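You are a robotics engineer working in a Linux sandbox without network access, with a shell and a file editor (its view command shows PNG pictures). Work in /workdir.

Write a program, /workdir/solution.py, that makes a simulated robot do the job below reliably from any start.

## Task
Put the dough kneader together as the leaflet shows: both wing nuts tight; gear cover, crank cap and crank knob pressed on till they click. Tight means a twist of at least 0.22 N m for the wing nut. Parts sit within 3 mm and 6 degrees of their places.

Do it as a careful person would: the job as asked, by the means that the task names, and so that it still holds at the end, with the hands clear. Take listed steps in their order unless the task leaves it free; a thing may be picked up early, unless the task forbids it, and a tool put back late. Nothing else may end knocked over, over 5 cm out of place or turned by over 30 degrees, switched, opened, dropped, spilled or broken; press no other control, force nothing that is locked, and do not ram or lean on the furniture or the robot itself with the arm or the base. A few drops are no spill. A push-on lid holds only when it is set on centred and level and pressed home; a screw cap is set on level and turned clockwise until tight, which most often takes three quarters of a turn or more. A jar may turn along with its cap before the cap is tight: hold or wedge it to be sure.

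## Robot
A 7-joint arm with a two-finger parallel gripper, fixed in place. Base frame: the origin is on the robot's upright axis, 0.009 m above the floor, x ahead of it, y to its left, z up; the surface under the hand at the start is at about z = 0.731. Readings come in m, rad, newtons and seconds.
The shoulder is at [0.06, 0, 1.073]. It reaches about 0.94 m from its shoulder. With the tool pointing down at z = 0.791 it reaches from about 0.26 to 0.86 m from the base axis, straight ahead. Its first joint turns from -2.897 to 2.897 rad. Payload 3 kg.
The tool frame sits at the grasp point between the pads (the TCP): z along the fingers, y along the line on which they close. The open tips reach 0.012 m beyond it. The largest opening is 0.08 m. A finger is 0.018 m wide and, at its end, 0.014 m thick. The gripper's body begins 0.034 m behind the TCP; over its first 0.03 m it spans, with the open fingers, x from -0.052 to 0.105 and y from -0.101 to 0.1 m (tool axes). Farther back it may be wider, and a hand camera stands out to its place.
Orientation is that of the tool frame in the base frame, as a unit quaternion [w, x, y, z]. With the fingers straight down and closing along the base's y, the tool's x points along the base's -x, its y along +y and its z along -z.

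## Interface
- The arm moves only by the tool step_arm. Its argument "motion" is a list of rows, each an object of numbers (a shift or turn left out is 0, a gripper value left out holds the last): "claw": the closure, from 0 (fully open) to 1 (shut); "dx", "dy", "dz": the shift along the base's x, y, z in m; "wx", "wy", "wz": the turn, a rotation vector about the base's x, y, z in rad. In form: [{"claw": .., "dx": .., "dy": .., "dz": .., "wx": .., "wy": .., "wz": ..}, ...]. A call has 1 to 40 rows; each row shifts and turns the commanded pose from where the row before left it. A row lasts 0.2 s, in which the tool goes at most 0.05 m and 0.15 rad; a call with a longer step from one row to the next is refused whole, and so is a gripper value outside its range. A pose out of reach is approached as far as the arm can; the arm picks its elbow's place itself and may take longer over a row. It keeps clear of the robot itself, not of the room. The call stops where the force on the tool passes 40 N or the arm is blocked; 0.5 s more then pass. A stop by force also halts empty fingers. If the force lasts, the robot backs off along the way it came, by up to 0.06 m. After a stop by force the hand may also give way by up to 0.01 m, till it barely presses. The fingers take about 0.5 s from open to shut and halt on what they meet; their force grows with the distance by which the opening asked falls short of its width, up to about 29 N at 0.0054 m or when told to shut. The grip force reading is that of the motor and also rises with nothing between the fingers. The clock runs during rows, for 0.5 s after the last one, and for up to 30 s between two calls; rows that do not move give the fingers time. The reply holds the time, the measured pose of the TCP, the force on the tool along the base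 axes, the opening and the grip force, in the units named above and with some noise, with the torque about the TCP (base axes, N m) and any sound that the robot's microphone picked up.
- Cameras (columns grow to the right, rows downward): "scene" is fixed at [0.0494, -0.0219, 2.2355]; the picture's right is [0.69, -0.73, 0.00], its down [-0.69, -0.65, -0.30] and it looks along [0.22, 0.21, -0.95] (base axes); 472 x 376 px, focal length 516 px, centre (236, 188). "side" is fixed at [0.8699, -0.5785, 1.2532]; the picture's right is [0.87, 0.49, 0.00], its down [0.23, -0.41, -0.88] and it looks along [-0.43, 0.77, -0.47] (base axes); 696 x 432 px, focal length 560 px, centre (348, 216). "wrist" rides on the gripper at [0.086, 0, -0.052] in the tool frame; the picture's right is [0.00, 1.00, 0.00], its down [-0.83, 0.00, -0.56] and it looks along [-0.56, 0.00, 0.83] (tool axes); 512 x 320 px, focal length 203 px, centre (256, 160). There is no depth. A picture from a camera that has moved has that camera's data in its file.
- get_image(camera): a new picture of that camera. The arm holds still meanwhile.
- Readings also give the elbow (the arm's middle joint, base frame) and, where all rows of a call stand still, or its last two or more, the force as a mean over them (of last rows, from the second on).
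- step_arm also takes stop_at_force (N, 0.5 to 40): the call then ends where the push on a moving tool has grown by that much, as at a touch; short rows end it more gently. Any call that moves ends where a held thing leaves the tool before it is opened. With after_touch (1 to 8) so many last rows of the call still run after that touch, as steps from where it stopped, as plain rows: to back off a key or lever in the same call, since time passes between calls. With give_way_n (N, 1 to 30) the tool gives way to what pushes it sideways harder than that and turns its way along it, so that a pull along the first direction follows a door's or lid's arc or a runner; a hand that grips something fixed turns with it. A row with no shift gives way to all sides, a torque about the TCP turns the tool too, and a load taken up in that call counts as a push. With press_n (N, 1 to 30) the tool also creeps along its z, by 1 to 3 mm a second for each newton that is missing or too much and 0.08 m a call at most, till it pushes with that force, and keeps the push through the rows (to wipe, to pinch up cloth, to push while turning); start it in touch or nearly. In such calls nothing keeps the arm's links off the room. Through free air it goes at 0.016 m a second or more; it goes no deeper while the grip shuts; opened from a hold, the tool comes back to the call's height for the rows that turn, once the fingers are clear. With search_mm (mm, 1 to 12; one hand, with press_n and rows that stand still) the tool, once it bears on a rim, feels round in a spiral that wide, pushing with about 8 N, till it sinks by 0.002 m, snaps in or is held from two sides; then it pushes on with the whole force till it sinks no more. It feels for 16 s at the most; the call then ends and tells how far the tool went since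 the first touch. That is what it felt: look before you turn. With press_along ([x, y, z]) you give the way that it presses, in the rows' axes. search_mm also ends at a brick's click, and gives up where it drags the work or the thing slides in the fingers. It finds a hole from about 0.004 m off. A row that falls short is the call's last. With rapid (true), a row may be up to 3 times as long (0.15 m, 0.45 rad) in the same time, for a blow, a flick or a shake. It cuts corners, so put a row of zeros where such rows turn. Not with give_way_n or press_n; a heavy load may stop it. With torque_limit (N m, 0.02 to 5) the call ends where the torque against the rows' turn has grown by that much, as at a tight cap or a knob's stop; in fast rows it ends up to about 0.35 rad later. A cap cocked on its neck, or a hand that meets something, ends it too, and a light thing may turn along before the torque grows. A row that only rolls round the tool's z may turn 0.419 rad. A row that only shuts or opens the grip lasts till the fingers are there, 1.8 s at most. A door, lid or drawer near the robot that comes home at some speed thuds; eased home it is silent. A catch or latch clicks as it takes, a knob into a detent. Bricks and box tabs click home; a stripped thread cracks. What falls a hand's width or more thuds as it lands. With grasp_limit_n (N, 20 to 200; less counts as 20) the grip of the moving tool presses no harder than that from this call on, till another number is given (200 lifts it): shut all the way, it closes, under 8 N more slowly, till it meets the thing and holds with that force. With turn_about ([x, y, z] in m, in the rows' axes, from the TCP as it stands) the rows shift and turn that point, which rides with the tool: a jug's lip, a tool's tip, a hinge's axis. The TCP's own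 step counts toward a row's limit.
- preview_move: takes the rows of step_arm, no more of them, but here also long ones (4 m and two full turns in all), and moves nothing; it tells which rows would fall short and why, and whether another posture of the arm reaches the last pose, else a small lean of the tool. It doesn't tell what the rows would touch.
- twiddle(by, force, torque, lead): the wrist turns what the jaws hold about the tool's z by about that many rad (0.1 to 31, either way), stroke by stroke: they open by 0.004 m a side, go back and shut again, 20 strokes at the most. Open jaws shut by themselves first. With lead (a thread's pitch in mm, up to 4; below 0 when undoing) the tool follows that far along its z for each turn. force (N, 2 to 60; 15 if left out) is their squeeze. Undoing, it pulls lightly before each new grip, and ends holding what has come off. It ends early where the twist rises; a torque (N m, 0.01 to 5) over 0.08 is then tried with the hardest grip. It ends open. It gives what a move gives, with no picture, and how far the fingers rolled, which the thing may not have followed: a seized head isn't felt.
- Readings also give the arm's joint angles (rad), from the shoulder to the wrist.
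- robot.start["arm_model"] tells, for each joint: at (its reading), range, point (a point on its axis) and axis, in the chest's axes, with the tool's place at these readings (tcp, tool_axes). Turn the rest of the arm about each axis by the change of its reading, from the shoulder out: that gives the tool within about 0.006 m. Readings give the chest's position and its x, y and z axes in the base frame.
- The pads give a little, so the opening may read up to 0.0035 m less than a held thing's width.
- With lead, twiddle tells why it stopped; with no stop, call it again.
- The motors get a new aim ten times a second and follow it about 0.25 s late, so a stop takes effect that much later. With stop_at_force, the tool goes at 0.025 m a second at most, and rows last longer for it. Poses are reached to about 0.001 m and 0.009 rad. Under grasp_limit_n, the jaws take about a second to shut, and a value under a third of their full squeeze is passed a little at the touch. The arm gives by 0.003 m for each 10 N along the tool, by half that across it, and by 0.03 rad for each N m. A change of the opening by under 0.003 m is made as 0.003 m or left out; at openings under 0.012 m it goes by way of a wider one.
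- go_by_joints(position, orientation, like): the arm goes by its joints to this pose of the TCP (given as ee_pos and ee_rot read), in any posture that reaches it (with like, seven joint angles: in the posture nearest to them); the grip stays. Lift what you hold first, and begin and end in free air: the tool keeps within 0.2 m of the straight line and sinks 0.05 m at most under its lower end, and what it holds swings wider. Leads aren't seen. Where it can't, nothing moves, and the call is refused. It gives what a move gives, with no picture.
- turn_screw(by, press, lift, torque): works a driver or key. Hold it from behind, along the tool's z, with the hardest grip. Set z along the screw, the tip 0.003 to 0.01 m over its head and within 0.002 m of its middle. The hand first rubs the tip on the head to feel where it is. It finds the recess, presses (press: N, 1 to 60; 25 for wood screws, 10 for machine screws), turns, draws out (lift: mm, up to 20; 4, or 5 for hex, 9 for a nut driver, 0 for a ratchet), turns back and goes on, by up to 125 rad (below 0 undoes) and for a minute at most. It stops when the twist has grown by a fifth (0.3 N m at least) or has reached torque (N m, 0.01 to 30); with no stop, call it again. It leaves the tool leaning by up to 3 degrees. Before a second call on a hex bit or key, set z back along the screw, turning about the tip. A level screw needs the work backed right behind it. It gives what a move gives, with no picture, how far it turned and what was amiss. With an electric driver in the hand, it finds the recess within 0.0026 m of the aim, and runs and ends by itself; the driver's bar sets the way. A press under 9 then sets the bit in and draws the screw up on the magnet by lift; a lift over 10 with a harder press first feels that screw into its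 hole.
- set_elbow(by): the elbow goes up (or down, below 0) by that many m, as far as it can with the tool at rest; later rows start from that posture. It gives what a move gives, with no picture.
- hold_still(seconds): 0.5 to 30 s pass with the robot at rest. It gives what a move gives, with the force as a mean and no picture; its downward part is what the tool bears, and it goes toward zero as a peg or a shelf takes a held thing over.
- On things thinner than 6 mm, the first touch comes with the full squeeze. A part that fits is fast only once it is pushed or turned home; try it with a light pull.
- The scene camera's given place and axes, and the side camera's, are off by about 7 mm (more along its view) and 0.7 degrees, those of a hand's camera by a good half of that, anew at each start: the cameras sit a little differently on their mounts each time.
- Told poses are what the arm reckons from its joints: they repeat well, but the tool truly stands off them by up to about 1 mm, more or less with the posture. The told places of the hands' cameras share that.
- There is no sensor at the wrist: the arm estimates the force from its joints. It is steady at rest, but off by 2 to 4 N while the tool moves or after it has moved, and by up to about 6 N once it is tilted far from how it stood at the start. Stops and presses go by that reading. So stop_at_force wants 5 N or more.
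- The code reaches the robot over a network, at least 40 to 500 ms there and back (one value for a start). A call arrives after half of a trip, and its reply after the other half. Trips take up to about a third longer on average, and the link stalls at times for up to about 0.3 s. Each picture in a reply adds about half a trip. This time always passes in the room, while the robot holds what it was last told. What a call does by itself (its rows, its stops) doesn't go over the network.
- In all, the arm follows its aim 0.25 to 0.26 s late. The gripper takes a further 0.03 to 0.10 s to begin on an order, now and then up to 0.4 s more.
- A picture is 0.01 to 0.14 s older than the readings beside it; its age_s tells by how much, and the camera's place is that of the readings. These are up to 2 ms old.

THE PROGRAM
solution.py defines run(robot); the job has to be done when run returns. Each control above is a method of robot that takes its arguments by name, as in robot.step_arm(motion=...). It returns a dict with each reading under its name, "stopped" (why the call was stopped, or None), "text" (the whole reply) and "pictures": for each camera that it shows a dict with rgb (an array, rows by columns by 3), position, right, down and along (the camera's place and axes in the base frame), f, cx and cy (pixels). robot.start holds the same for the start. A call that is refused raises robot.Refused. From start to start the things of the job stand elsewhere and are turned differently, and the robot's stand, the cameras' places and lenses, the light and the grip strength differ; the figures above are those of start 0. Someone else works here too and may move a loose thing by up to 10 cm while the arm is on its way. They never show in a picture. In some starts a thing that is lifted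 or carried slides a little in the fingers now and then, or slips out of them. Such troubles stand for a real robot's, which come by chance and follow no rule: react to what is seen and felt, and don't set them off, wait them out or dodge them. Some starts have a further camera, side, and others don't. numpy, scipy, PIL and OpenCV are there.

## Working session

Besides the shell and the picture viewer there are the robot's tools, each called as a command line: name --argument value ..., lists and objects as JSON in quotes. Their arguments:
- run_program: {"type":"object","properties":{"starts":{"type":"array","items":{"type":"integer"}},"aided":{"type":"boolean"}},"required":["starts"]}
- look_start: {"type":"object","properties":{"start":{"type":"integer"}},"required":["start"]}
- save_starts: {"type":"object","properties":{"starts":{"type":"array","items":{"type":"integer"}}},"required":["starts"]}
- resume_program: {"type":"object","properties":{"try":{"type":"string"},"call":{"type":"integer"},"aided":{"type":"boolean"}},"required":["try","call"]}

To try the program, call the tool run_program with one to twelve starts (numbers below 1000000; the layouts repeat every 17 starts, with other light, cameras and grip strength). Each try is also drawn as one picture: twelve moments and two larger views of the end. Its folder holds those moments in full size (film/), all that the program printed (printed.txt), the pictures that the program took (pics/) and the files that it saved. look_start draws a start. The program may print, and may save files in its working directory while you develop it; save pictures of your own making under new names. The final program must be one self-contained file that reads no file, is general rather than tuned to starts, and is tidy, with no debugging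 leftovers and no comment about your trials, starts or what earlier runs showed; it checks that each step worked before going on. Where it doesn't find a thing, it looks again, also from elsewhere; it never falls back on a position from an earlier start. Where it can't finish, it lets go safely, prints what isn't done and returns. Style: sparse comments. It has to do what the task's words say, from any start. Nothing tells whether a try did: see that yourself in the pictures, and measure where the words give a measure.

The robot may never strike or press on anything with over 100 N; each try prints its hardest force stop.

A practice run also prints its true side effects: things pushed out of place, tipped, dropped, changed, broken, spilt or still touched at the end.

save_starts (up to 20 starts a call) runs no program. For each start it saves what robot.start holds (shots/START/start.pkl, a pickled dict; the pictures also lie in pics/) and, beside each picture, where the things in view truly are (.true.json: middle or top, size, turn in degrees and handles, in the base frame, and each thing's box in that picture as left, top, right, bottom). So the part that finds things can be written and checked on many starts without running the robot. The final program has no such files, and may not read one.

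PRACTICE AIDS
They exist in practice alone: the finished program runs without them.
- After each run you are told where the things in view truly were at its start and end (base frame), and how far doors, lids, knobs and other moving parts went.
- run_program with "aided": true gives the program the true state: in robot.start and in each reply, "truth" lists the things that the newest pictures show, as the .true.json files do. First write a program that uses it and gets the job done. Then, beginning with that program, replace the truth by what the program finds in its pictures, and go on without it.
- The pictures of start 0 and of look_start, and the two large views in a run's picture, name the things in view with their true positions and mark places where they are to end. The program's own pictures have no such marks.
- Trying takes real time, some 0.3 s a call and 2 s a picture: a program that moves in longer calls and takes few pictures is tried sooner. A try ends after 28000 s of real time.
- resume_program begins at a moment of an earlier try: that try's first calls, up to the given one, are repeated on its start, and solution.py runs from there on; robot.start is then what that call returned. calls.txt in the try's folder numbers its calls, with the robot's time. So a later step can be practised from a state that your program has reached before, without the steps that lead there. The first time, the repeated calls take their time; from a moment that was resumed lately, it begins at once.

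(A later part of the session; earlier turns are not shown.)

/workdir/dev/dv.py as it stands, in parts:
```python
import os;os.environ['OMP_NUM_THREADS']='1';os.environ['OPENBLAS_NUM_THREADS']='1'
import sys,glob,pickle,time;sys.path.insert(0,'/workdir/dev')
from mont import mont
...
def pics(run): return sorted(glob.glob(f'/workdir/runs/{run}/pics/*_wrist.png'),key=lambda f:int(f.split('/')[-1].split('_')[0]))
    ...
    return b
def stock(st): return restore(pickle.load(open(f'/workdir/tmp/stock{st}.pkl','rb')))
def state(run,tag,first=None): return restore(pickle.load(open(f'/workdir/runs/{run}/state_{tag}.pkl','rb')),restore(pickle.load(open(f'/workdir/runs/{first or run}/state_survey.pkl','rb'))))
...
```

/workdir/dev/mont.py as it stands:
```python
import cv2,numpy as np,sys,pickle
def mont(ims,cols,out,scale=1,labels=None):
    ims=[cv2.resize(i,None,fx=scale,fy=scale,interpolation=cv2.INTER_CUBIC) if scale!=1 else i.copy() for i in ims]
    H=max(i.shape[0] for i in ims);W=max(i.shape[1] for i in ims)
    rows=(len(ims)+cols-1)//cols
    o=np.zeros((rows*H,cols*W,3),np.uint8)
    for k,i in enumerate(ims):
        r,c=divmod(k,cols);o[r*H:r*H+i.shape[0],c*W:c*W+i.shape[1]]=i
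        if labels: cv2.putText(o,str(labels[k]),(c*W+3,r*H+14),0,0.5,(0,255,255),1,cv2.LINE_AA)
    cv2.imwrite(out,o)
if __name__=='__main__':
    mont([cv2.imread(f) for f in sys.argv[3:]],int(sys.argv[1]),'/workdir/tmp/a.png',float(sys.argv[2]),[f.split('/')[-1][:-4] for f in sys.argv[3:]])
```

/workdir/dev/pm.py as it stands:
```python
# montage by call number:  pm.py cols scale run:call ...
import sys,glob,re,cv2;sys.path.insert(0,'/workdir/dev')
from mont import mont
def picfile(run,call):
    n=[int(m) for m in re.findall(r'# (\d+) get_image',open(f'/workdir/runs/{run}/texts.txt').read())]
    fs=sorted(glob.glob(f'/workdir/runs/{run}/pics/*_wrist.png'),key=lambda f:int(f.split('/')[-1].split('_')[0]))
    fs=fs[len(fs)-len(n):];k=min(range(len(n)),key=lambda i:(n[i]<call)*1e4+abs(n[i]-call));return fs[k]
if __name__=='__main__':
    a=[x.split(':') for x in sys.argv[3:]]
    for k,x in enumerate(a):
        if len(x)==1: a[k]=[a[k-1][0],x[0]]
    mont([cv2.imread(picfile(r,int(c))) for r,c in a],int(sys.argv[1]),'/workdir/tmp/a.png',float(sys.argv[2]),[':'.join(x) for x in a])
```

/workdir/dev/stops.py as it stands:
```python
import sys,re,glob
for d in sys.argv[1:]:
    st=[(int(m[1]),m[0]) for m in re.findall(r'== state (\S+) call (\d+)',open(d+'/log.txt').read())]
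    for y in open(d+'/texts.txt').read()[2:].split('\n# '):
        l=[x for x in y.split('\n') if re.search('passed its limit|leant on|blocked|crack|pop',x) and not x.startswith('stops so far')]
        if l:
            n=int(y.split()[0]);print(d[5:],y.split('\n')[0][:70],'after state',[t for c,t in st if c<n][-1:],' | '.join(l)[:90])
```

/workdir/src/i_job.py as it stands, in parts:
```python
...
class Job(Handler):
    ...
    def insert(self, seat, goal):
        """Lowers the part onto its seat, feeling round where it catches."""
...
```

```bash
cd /workdir && grep -h "round\|travel stopped\|untwist" runs/056_start{143,24}/log.txt | cut -c1-260; echo; awk '/STEP 14/{p=1} p' runs/056_start58/log.txt | cut -c1-250 | grep -v "review b\|  lower [1-9]\|  rub\|   track" | head -90; python3 dev/stops.py runs/056_start58
```

```text
  untwist [-1.201, -0.175, 2.403, 1.925, 0.133, 1.087, -0.086]
  untwisted [1.283, 0.133, -0.047, 1.929, 0.01, 1.077, 0.002] 
   go round out of reach, approached as far as the arm can: row 9 (row 9: the arm would meet the robot's body; short by 0.047 m and 0.105 rad) [2.473, -0.093, -0.424, 2.552, -0.056, 0.677, -2.859]
   went round  [0.55, 1.201, 1.972, 2.316, -1.031, 1.59, -2.11]
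  untwist [-0.82, -0.323, 1.963, 1.911, 0.325, 1.127, -0.222]
  untwisted [1.395, 0.136, -0.159, 1.927, 0.021, 1.08, -0.01] 
   go round stopped in row 8: the arm was blocked (arm near the robot's body); the commanded pose is now the measured one [1.717, -0.049, 0.188, 2.998, 0.037, 0.195, 0.272]
   went round  [2.335, -0.843, -0.408, 2.777, -0.326, 1.182, 1.588]
  untwist [-1.206, -0.173, 2.41, 1.927, 0.136, 1.086, -0.091]
  untwisted [1.349, 0.133, -0.112, 1.929, 0.021, 1.079, -0.012] 
   go round out of reach, approached as far as the arm can: row 9 (row 9: the arm would meet the robot's body; short by 0.047 m and 0.105 rad) [2.506, -0.096, -0.459, 2.553, -0.066, 0.674, -2.85]
   went round  [0.552, 1.201, 1.974, 2.313, -1.03, 1.592, -2.11]

STEP 14 dripper None
  closeup dripper [-0.73  0.66 -1.55] yaw 10.4 tilt [ 0. -0.] 1.04
  grasp dripper -2.1 [  0.    0.  -46.5] yaw -133.8 tilt [ 0. -0.] cost 0.0 roll 0.41 lean 2 w 35 True
   go round out of reach, approached as far as the arm can: row 11 (row 11: the arm would meet the robot's body; short by 0.006 m and 0.0 rad) [1.976, -0.042, -0.082, 2.978, 0.038, 0.236, -0.45]
   went round  [1.892, -0.752, -0.005, 2.765, 0.007, 1.154, -0.421]
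   travel stopped out of reach, approached as far as the arm can: row 18 (row 18: the arm would meet the robot's body; short by 0.008 m and 0.0 rad) [0.25 0.05 7.76] yaw -0.1 tilt [0.2 0.1] [2.368, -0.021, -0.483, 2.974, 0.016, 0.218, -0.431]
  in place dripper [-0.2   0.19  0.12] yaw -0.0 tilt [0. 0.] 1.16
  blocked [ 0.18  0.12 32.36] yaw -0.1 tilt [0.2 0.1] out of reach, approached as far as the arm can: row 1 (row 1: the arm would meet the robot's body; short by 0.003 m and 0.0 rad)
TROUBLE something is in the way of the fingers out of reach, approached as far as the arm can: row 1 (row 1: the arm would meet the robot's body; short by 0.008 m and 0.0 rad)
  closeup dripper [-0.16  0.03 -0.19] yaw -1.4 tilt [0. 0.] 1.03
  grasp dripper -1.7 [  0.    0.  -46.5] yaw -71.5 tilt [ 0. -0.] cost 0.0 roll -0.70 lean 2 w 35 True
   go round out of reach, approached as far as the arm can: row 7 (row 7: the arm would meet the robot's body; short by 0.006 m and 0.0 rad) [1.901, -0.044, -0.003, 2.974, 0.031, 0.251, 0.675]
   went round  [2.337, -0.808, -0.41, 2.751, -0.305, 1.204, 0.976]
   travel stopped out of reach, approached as far as the arm can: row 18 (row 18: the arm would meet the robot's body; short by 0.007 m and 0.0 rad) [0.21 0.03 7.78] yaw 0.0 tilt [0.2 0.3] [2.562, -0.021, -0.682, 2.967, -0.005, 0.23, 0.693]
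  in place dripper [ 0.    0.2  -0.01] yaw 0.0 tilt [ 0. -0.] 1.19
  blocked [ 0.15 -0.1  32.27] yaw 0.0 tilt [0.2 0.3] out of reach, approached as far as the arm can: row 1 (row 1: the arm would meet the robot's body; short by 0.004 m and 0.0 rad)
TROUBLE something is in the way of the fingers out of reach, approached as far as the arm can: row 1 (row 1: the arm would meet the robot's body; short by 0.008 m and 0.0 rad)
  closeup dripper [ 0.19 -0.15  0.06] yaw -3.9 tilt [-0.   0.1] 1.02
  grasp dripper -1.1 [  0.    0.  -46.5] yaw -177.6 tilt [ 0. -0.] cost 0.0 roll 1.08 lean 2 w 35 True
   go round out of reach, approached as far as the arm can: row 15 (row 15: the arm would meet the robot's body; short by 0.007 m and 0.0 rad) [2.241, -0.016, -0.354, 2.972, -0.002, 0.222, -1.082]
   went round  [2.267, -0.792, -0.353, 2.758, -0.257, 1.187, -0.853]
   travel stopped out of reach, approached as far as the arm can: row 18 (row 18: the arm would meet the robot's body; short by 0.007 m and 0.0 rad) [0.7  0.21 6.8 ] yaw -0.0 tilt [0.2 0. ] [2.417, -0.017, -0.532, 2.972, -0.002, 0.218, -1.086]
  in place dripper [-0.15 -0.22  0.03] yaw -0.0 tilt [ 0. -0.] 1.14
  blocked [ 0.47  0.38 31.4 ] yaw -0.1 tilt [0.2 0. ] out of reach, approached as far as the arm can: row 1 (row 1: the arm would meet the robot's body; short by 0.003 m and 0.0 rad)
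TROUBLE something is in the way of the fingers out of reach, approached as far as the arm can: row 1 (row 1: the arm would meet the robot's body; short by 0.007 m and 0.0 rad)
  closeup dripper [ 0.12  0.37 -0.5 ] yaw 4.7 tilt [ 0.  -0.2] 1.04
  grasp dripper 2.6 [  0.   -0.  -46.5] yaw -109.2 tilt [ 0. -0.] cost 0.0 roll -0.03 lean 2 w 35 True
   tight [-0.71  0.19 17.21] yaw 0.0 tilt [ 0. -0.]
   travel stopped out of reach, approached as far as the arm can: row 4 (row 4: the arm would meet the robot's body; short by 0.003 m and 0.0 rad) [-0.08 -0.4   7.27] yaw 0.1 tilt [-0.   0.1] [2.211, -0.014, -0.321, 2.967, 0.033, 0.229, -0.007]
  in place dripper [-0.26 -0.1   0.17] yaw -0.0 tilt [0. 0.] 1.18
  blocked [-0.17 -0.37 31.76] yaw 0.1 tilt [-0.   0.1] out of reach, approached as far as the arm can: row 1 (row 1: the arm would meet the robot's body; short by 0.004 m and 0.0 rad)
TROUBLE something is in the way of the fingers out of reach, approached as far as the arm can: row 1 (row 1: the arm would meet the robot's body; short by 0.007 m and 0.0 rad)
  closeup dripper [-0.12 -0.1   0.25] yaw -2.8 tilt [-0.   0.1] 1.03
  grasp dripper 32.4 [-24.43  -0.   -37.61] yaw 169.5 tilt [ 0. 40.] cost 5.2 roll 1.34 lean 40 w 35 True
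   tight [10.85  0.76 12.93] yaw 0.0 tilt [0. 0.]
  in place dripper [-0.36 -0.59  0.24] yaw -0.0 tilt [ 0. -0.] 0.93
  closed 10.0 0.034 [ 1.8 -2.5  2.9] [ 0.06 -0.12  0.29] yaw 0.1 tilt [ 0.1 -0. ]
  in place bridge [-0.09 -0.66  0.02] yaw -0.2 tilt [ 0. -0.] 0.23
  in place bridge [-0.1  -0.54  0.  ] yaw -0.1 tilt [0. 0.] 0.25
  settled [ 0.05 -0.3  18.64] yaw 0.1 tilt [-0.   0.1] [0. 0. 0.]
  lower 0 [-0.29  0.77  2.44] yaw 0.1 tilt [-0.   0.1] [ 0.5 -1.8  3.5] stopped in row 12: the force on the tool
  press 8 [0.09 0.13 2.05] yaw 0.1 tilt [-0.2 -0. ] [-0.8 -2.1  6.3] 
  review dripper [ 74.59   0.52 120.64] yaw -18.8 tilt [0. 0.] 1.01
  PLACED dripper [-1.6   1.57  3.14] 5.727230778593877e-08 1.011003313156634
TROUBLE the dripper does not sit right 
  closeup dripper [-0.09  0.03 -0.06] yaw -1.1 tilt [ 0. -0.] 1.00
  rescan dripper [ 74.72   0.97 120.82] yaw -19.8 tilt [0. 0.] 1.00 [1.   1.   0.38 0.49 0.35]
  grasp dripper -1.9 [ -0.    0.  -46.5] yaw 163.2 tilt [0. 0.] cost 0.0 roll 1.79 lean 0 w 35 True
  in place dripper [ 0.33 -0.25  0.16] yaw 0.0 tilt [ 0. -0.] 1.13
  closed 10.0 0.0333 [-0.6 -0.3  2.4] [-0.07 -0.44  0.25] yaw 0.0 tilt [-0.3  0.2]
  in place bridge [-0.88  1.54  0.02] yaw 0.1 tilt [ 0. -0.] 0.89
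  settled [ 0.07 -0.17 18.86] yaw 0.3 tilt [-0.1  0.1] [0. 0. 0.]
  lower 0 [-0.07  0.09  3.06] yaw 0.3 tilt [-0.1  0.1] [-0.1  1.2  1.5] stopped in row 12: the force on the tool
TROUBLE the dripper does not go in 
  spot [ 49.45 216.51   7.51] yaw 175.6 tilt [-11.3  52.4] 3.5 hand lean 54
   tight [-15.81   0.    11.31] yaw -0.0 tilt [ 0. -0.]
  closeup dripper [ 0.38  0.12 -2.4 ] yaw -2.2 tilt [-2.9 -0.8] 0.93
  rescan dripper [ 47.73 216.     6.84] yaw 171.7 tilt [-8.1 53.3] 0.93 [0.93 0.31 0.39 0.92 0.31]
  grasp dripper -1.4 [ -5.09  -0.   -46.16] yaw 162.9 tilt [0.  7.7] cost 0.0 roll -1.21 lean 45 w 35 True
   tight [-11.82  -0.    11.82] yaw 0.0 tilt [ 0. -0.]
  in place dripper [-0.18 -0.31  0.07] yaw 0.0 tilt [ 0. -0.] 1.07
  closed 10.0 0.034 [ 0.5 -2.6  2.7] [-0.02  0.3  -0.49] yaw 0.1 tilt [-0.2 -0.2]
   tight [ 1.22 -0.03  9.93] yaw 0.0 tilt [ 0. -0.]
  in place bridge [-2.01 -0.47  0.01] yaw -0.1 tilt [ 0. -0.] 0.82
   tight [ 1.26 -0.02  9.52] yaw -0.0 tilt [0. 0.]
  in place bridge [-1.49  1.64  0.  ] yaw 0.1 tilt [ 0. -0.] 0.88
  settled [ 0.13 -0.01 18.83] yaw 0.1 tilt [-0.1 -0.1] [0. 0. 0.]
  lower 0 [0.13 0.2  3.33] yaw -0.4 tilt [-0.1 -0.1] [-0.1  0.7  2.3] stopped in row 11: the force on the tool
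TROUBLE the dripper does not go in 
  in place bridge [-1.63 -0.79  0.01] yaw -0.2 tilt [ 0. -0.] 0.80
  settled [-0.05  0.16 18.31] yaw -0.1 tilt [-0.1  0. ] [0. 0. 0.]
  lower 0 [-0.13 -0.11  3.61] yaw -0.3 tilt [-0.1  0. ] [1.1 0.5 3.1] stopped in row 12: the force on the tool
TROUBLE the dripper does not go in 
  in place bridge [-0.51 -0.    0.  ] yaw -0.2 tilt [0. 0.] 0.78
  settled [-0.49  0.13 18.09] yaw 0.1 tilt [-0.   0.1] [0. 0. 0.]
  lower 0 [-0.89  0.04  3.49] yaw 0.1 tilt [-0.   0.1] [-0.3 -0.6  2.9] stopped in row 11: the force on the tool
TROUBLE the dripper does not go in 
FAILED
 the dripper could not be fitted
  spot [ 50.7  216.91   7.53] yaw 174.9 tilt [-10.3  50. ] 3.0 hand lean 52
   tight [-14.96   0.    11.87] yaw 0.0 tilt [0. 0.]

056_start58 654 step_arm {'motion': 3}  after state ['9'] stopped in row 2: the force on the tool passed its limit at 40 N (the readings are from af
056_start58 1096 step_arm {'motion': 7, 'stop_at_force': 7}  after state ['13'] stopped in row 5: the force on the tool passed its limit at 40 N (the readings are from af
```

```bash
cd /workdir && grep -n "TROUBLE\|grasp cap\|  spot" runs/056_start140/log.txt | cut -c1-330; awk '/STEP 18/{p=1} p' runs/056_start140/log.txt | cut -c1-250 | head -70
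```

```text
32:  grasp cap 1.8 [  6.44  -0.   -13.86] yaw 37.0 tilt [  0. -15.] cost 2.7 roll -0.74 lean 15 w 18 True
34:  grasp cap 1.9 [  6.46  -0.   -13.94] yaw 35.7 tilt [  0. -15.] cost 2.8 roll -0.79 lean 15 w 18 True
35:  grasp cap 10.2 [  0.  -0. -14.] yaw 5.7 tilt [0. 0.] cost 0.0 roll -0.26 lean 0 w 18 False
39:  spot [-44.14 196.09  -0.1 ] yaw 149.5 tilt [0. 0.] 1.6 hand lean 0
40:  grasp cap -2.5 [  0.  -0. -14.] yaw 13.6 tilt [ 0. -0.] cost 0.0 roll 0.85 lean 0 w 18 True
444:  grasp cap 2.0 [  0.  -0. -14.] yaw -0.0 tilt [0. 0.] cost 0.0 roll 0.86 lean 0 w 18 True
449:TROUBLE the part slipped out of the fingers heard: thud | stopped in row 6: the held thing left the tool; the commanded pose is now the measured one
456:  grasp cap 15.5 [  5.04   0.   -10.7 ] yaw 0.0 tilt [  0.  -66.4] cost 0.0 roll 0.87 lean 22 w 18 False
461:  spot [-22.97 219.95  11.79] yaw 179.6 tilt [ 0.1 16.5] 3.7 hand lean 52
465:  grasp cap 1.0 [  0.  -0. -14.] yaw -58.3 tilt [0. 0.] cost 0.0 roll 0.56 lean 0 w 18 True
470:TROUBLE the part slipped out of the fingers heard: thud | stopped in row 11: the held thing left the tool; the commanded pose is now the measured one
477:  grasp cap 1.8 [  0.   0. -14.] yaw -75.0 tilt [0. 0.] cost 0.0 roll 0.74 lean 14 w 18 True
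501:TROUBLE the cap does not sit right 
513:TROUBLE the cap is nowhere to be seen 
STEP 18 cap None
  review base [0.2  0.32 0.08] yaw -0.2 tilt [0. 0.] 0.90
  review bridge [  0.29   0.62 124.66] yaw 0.1 tilt [ 0. -0.]
  review crank [ 33.17  -0.19 171.35] yaw 0.4 tilt [0.1 6. ] 1.08
  closeup cap [-0.16 -0.12  0.1 ] yaw -13.0 tilt [-0.  0.] 1.08
  grasp cap 2.0 [  0.  -0. -14.] yaw -0.0 tilt [0. 0.] cost 0.0 roll 0.86 lean 0 w 18 True
  in place cap [-0.06  0.08 -0.09] yaw -0.0 tilt [ 0. -0.] 1.16
  closed 10.0 0.0168 [-0.8 -0.4 -0.6] [ 0.13 -0.42  0.13] yaw -0.1 tilt [ 0.  -0.2]
   track [ 0.18 -0.03 -0.23] yaw -0.0 tilt [0.  0.1] [0.74 0.74 0.74 0.37 0.74 0.74] 0.0168
   SOUND 932 heard: thud
TROUBLE the part slipped out of the fingers heard: thud | stopped in row 6: the held thing left the tool; the commanded pose is now the measured one
  review base [-0.08 -0.08  0.23] yaw 0.0 tilt [0. 0.] 0.89
  review bridge [  0.18   0.31 124.66] yaw 0.2 tilt [ 0. -0.]
  review crank [ 33.09  -0.06 171.  ] yaw 0.4 tilt [0.2 6.1] 1.07
  searched cap [('[ -5.53 243.48   4.79] yaw 74.3 tilt [0. 0.]', '0.97')]
  closeup cap [-0.5   0.48  0.63] yaw 42.2 tilt [ 0. -0.] 0.83
  rescan cap [ -9.43 246.49   9.38] yaw 134.1 tilt [64.6 62.7] 0.87 [0.83 0.83 0.87 0.67 0.64]
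  grasp cap 15.5 [  5.04   0.   -10.7 ] yaw 0.0 tilt [  0.  -66.4] cost 0.0 roll 0.87 lean 22 w 18 False
   tight [ 6.38  0.   15.8 ] yaw 0.0 tilt [ 0. -0.]
  in place cap [-0.06 -0.13 -0.03] yaw 0.0 tilt [ 0. -0.] 1.14
  closed 10.0 0.0171 [-0.4  1.3 -1. ] [-0.1  -0.32 -0.18] yaw 0.1 tilt [0.2 0. ]
   track [0.02 0.   0.73] yaw 0.0 tilt [-0.  -1.6] [0.86 0.86 0.86 0.19 0.86 0.86] 0.0171
  spot [-22.97 219.95  11.79] yaw 179.6 tilt [ 0.1 16.5] 3.7 hand lean 52
   tight [-23.52   0.    18.66] yaw -0.0 tilt [ 0. -0.]
  closeup cap [ 3.06 -2.34 -3.2 ] yaw -24.5 tilt [-1.4 16.3] 1.09
  rescan cap [-26.87 222.01   1.39] yaw 59.5 tilt [ 0. -0.] 1.09 [1.09 1.09 0.67 0.65 0.92]
  grasp cap 1.0 [  0.  -0. -14.] yaw -58.3 tilt [0. 0.] cost 0.0 roll 0.56 lean 0 w 18 True
  in place cap [ 0.13 -0.3  -0.09] yaw 0.0 tilt [ 0. -0.] 1.20
  closed 10.0 0.0171 [ 0.4  0.2 -0.8] [ 0.3   0.33 -0.11] yaw -0.3 tilt [0. 0.]
   track [ 0.17 -0.02 -0.37] yaw 0.0 tilt [-0.  -0.7] [0.82 0.82 0.82 0.45 0.82 0.82] 0.0171
   SOUND 982 heard: thud
TROUBLE the part slipped out of the fingers heard: thud | stopped in row 11: the held thing left the tool; the commanded pose is now the measured one
  review base [-0.14  0.05 -0.04] yaw -0.0 tilt [0. 0.] 0.90
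  review bridge [  0.29   0.5  124.66] yaw 0.1 tilt [ 0. -0.]
  review crank [ 33.32  -0.19 171.21] yaw 0.4 tilt [0.2 5.9] 1.07
  searched cap [('[-129.08  281.34   12.35] yaw -51.4 tilt [-124.   -73.1]', '0.97'), ('[-131.75  284.89    5.47] yaw 66.3 tilt [24.4 20.1]', '0.79')]
  closeup cap [ 0.17  1.02 -1.59] yaw -15.7 tilt [ 13.1 -10.8] 0.78
  rescan cap [-131.12  283.06    5.02] yaw 61.4 tilt [9.1 7.8] 0.89 [0.78 0.89 0.86 0.75 0.7 ]
  grasp cap 1.8 [  0.   0. -14.] yaw -75.0 tilt [0. 0.] cost 0.0 roll 0.74 lean 14 w 18 True
  in place cap [ 0.39 -0.03 -0.06] yaw -0.0 tilt [ 0. -0.] 0.92
  closed 10.0 0.0168 [-0.8  1.8  0.6] [-0.36  0.06  0.27] yaw -0.1 tilt [ 0.1 -0.1]
   track [ 0.05 -0.06  1.2 ] yaw -0.0 tilt [ 0.  -0.5] [0.42 0.43 0.42 0.26 0.43 0.43] 0.0168
   track [ 0.06 -0.06  0.86] yaw -0.0 tilt [ 0.  -0.9] [0.51 0.5  0.5  0.4  0.51 0.27] 0.0168
  in place bridge [-0.23 -0.58  0.06] yaw 0.2 tilt [ 0. -0.] 1.12
   track [ -0.09   0.4  -10.49] yaw -0.0 tilt [0.1 0.3] [0.56 0.56 0.55 0.62 0.53 0.52] 0.0115
  settled [-0.2  -0.1   8.77] yaw -0.1 tilt [-0.  0.] [0. 0. 0.]
  lower 0 [ 0.57 -0.24  0.17] yaw -0.1 tilt [-0.1 -0. ] [-0.9  0.8  4.2] 
   track [ -0.21   0.83 -11.1 ] yaw -0.0 tilt [0.3 1.1] [0.53 0.53 0.61 0.43 0.63 0.63] 0.0115
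  press 12 [ 1.26 -0.73 -0.64] yaw -0.1 tilt [-0.9  0.1] [-1.2  2.  11. ] 
  press 18 [ 1.56  0.03 -0.65] yaw -0.1 tilt [-1.  -0.1] [-0.7  0.1 16.2] 
  press 24 [ 2.43 -0.48 -0.85] yaw -0.1 tilt [-1.  -0.1] [-1.6  2.2 24. ] 
  press 30 [ 2.99 -0.52 -1.35] yaw -0.1 tilt [-1.  -0.3] [-0.8  0.9 31.1] 
   SOUND 1029 heard: thud
   SOUND 1030 heard: thud
  thumb 16 [ 1.7   0.08 -9.16] yaw 0.1 tilt [-0.2 -0.2] [-1.3  1.4 15.9] 
  thumb 24 [ 1.79  0.03 -9.16] yaw 0.1 tilt [-0.2 -0.4] [-3.8  1.2 24.1] 
  thumb 30 [ 2.03  0.24 -9.26] yaw 0.1 tilt [-0.  -0.6] [-4.8  0.7 30.6] 
  thumb 30 [ 1.97  0.15 -9.16] yaw 0.1 tilt [-0.  -0.6] [-4.8  0.7 30.6] 
  review base [-0.05 -0.13  0.12] yaw -0.0 tilt [0. 0.] 0.90
  review bridge [  0.24   0.49 124.66] yaw 0.2 tilt [ 0. -0.]
  review cap [ 34.56  -0.67 178.35] yaw 89.8 tilt [-12.3   9.8] 0.25
  PLACED cap [ 1.26 -0.06 -5.41] 15.719975286977048 0.25120905027600515
TROUBLE the cap does not sit right 
  review base [ 0.11 -0.03  0.05] yaw -0.0 tilt [0. 0.] 0.90
  review bridge [  0.21   0.5  124.66] yaw 0.2 tilt [ 0. -0.]
  review crank [ 33.18   0.16 170.51] yaw 0.3 tilt [0.6 5.5] 1.10
  closeup cap [ 1.48  1.62 -0.63] yaw -0.2 tilt [ 0. -0.] 0.31
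  rescan cap [ 31.89  -2.43 179.81] yaw 44.1 tilt [  87.6 -116.1] 0.67 [0.31 0.38 0.31 0.67 0.24]
  closeup cap [ 1.37  2.97 -5.87] yaw 3.0 tilt [-0. -0.] 0.37
  rescan cap [ 36.08  -3.43 173.82] yaw 60.3 tilt [-6.8 -3.7] 0.49 [0.37 0.49 0.26 0.28 0.39]
```

```bash
cd /workdir && grep -h "review dripper" runs/05*/log.txt runs/042*/log.txt | awk '{print $3,$4,$5,$6}' | tr '\n' ';'; grep "== state 1[37] " runs/056_start58/log.txt runs/056_start140/log.txt; cat > tmp/seq.py <<'E'
import sys;sys.path.insert(0,'/workdir/dev')
from dv import *
run=sys.argv[1];fs=pics(run);ks=eval(sys.argv[2]);T=[]
for k in ks:
    im=cv2.imread(fs[k]);cv2.putText(im,str(k),(3,18),0,0.6,(0,255,255),2);T.append(im)
T+=[T[0]*0]*(-len(T)%3)
cv2.imwrite('/workdir/tmp/'+(sys.argv[3] if len(sys.argv)>3 else 'w')+'.png',np.vstack([np.hstack(T[i:i+3]) for i in range(0,len(T),3)]))
E
p=$(grep "== state 13 " runs/056_start58/log.txt | awk '{print $7}'); python3 tmp/seq.py 056_start58 "[$p+k for k in (21,26,29,30,31,41,42,43,44)]"; p=$(grep "== state 17 " runs/056_start140/log.txt | awk '{print $7}'); python3 tmp/seq.py 056_start140 "[$p+k for k in range(33,42)]" w2
```

```text
[ 75.34 1.65 117.35];[ 76.91 1. 117.98];[ 74.3 1.12 118.06];[ 74.71 0. 118.07];[ 76.02 0.08 117.55];[ 74.83 0.32 118.01];[ 76.38 1.02 117.86];[ 76.09 0.12 117.75];[ 75.63 -0.56 117.94];[ 75.41 0.09 117.95];[ 76.1 -0.37 118.17];[ 75.3 0.94 118.18];[ 75.19 -0.31 117.97];[ 75.92 1.33 118.29];[ 74.59 0.52 120.64];[ 75.91 0.97 118.12];[ 74.55 1.22 117.52];[ 75.24 0.91 118.54];[ 75.68 1.28 117.97];[ 76.62 1.53 118.03];[ 74.29 0.79 118.67];[ 76.22 1.27 117.54];[ 73.77 -0.16 118.35];[ 75.85 -0. 118.24];[ 75.92 0.09 117.48];[ 75.53 1.34 118.2;[ 75.03 0.23 118.12];runs/056_start58/log.txt:== state 13 call 758 pic 231 t 1385.5 cpu 94 MB 263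 22:36:15
runs/056_start140/log.txt:== state 13 call 747 pic 235 t 1366.9 cpu 96 MB 265 22:35:36
runs/056_start140/log.txt:== state 17 call 912 pic 291 t 1667.6 cpu 111 MB 265 22:40:32
```

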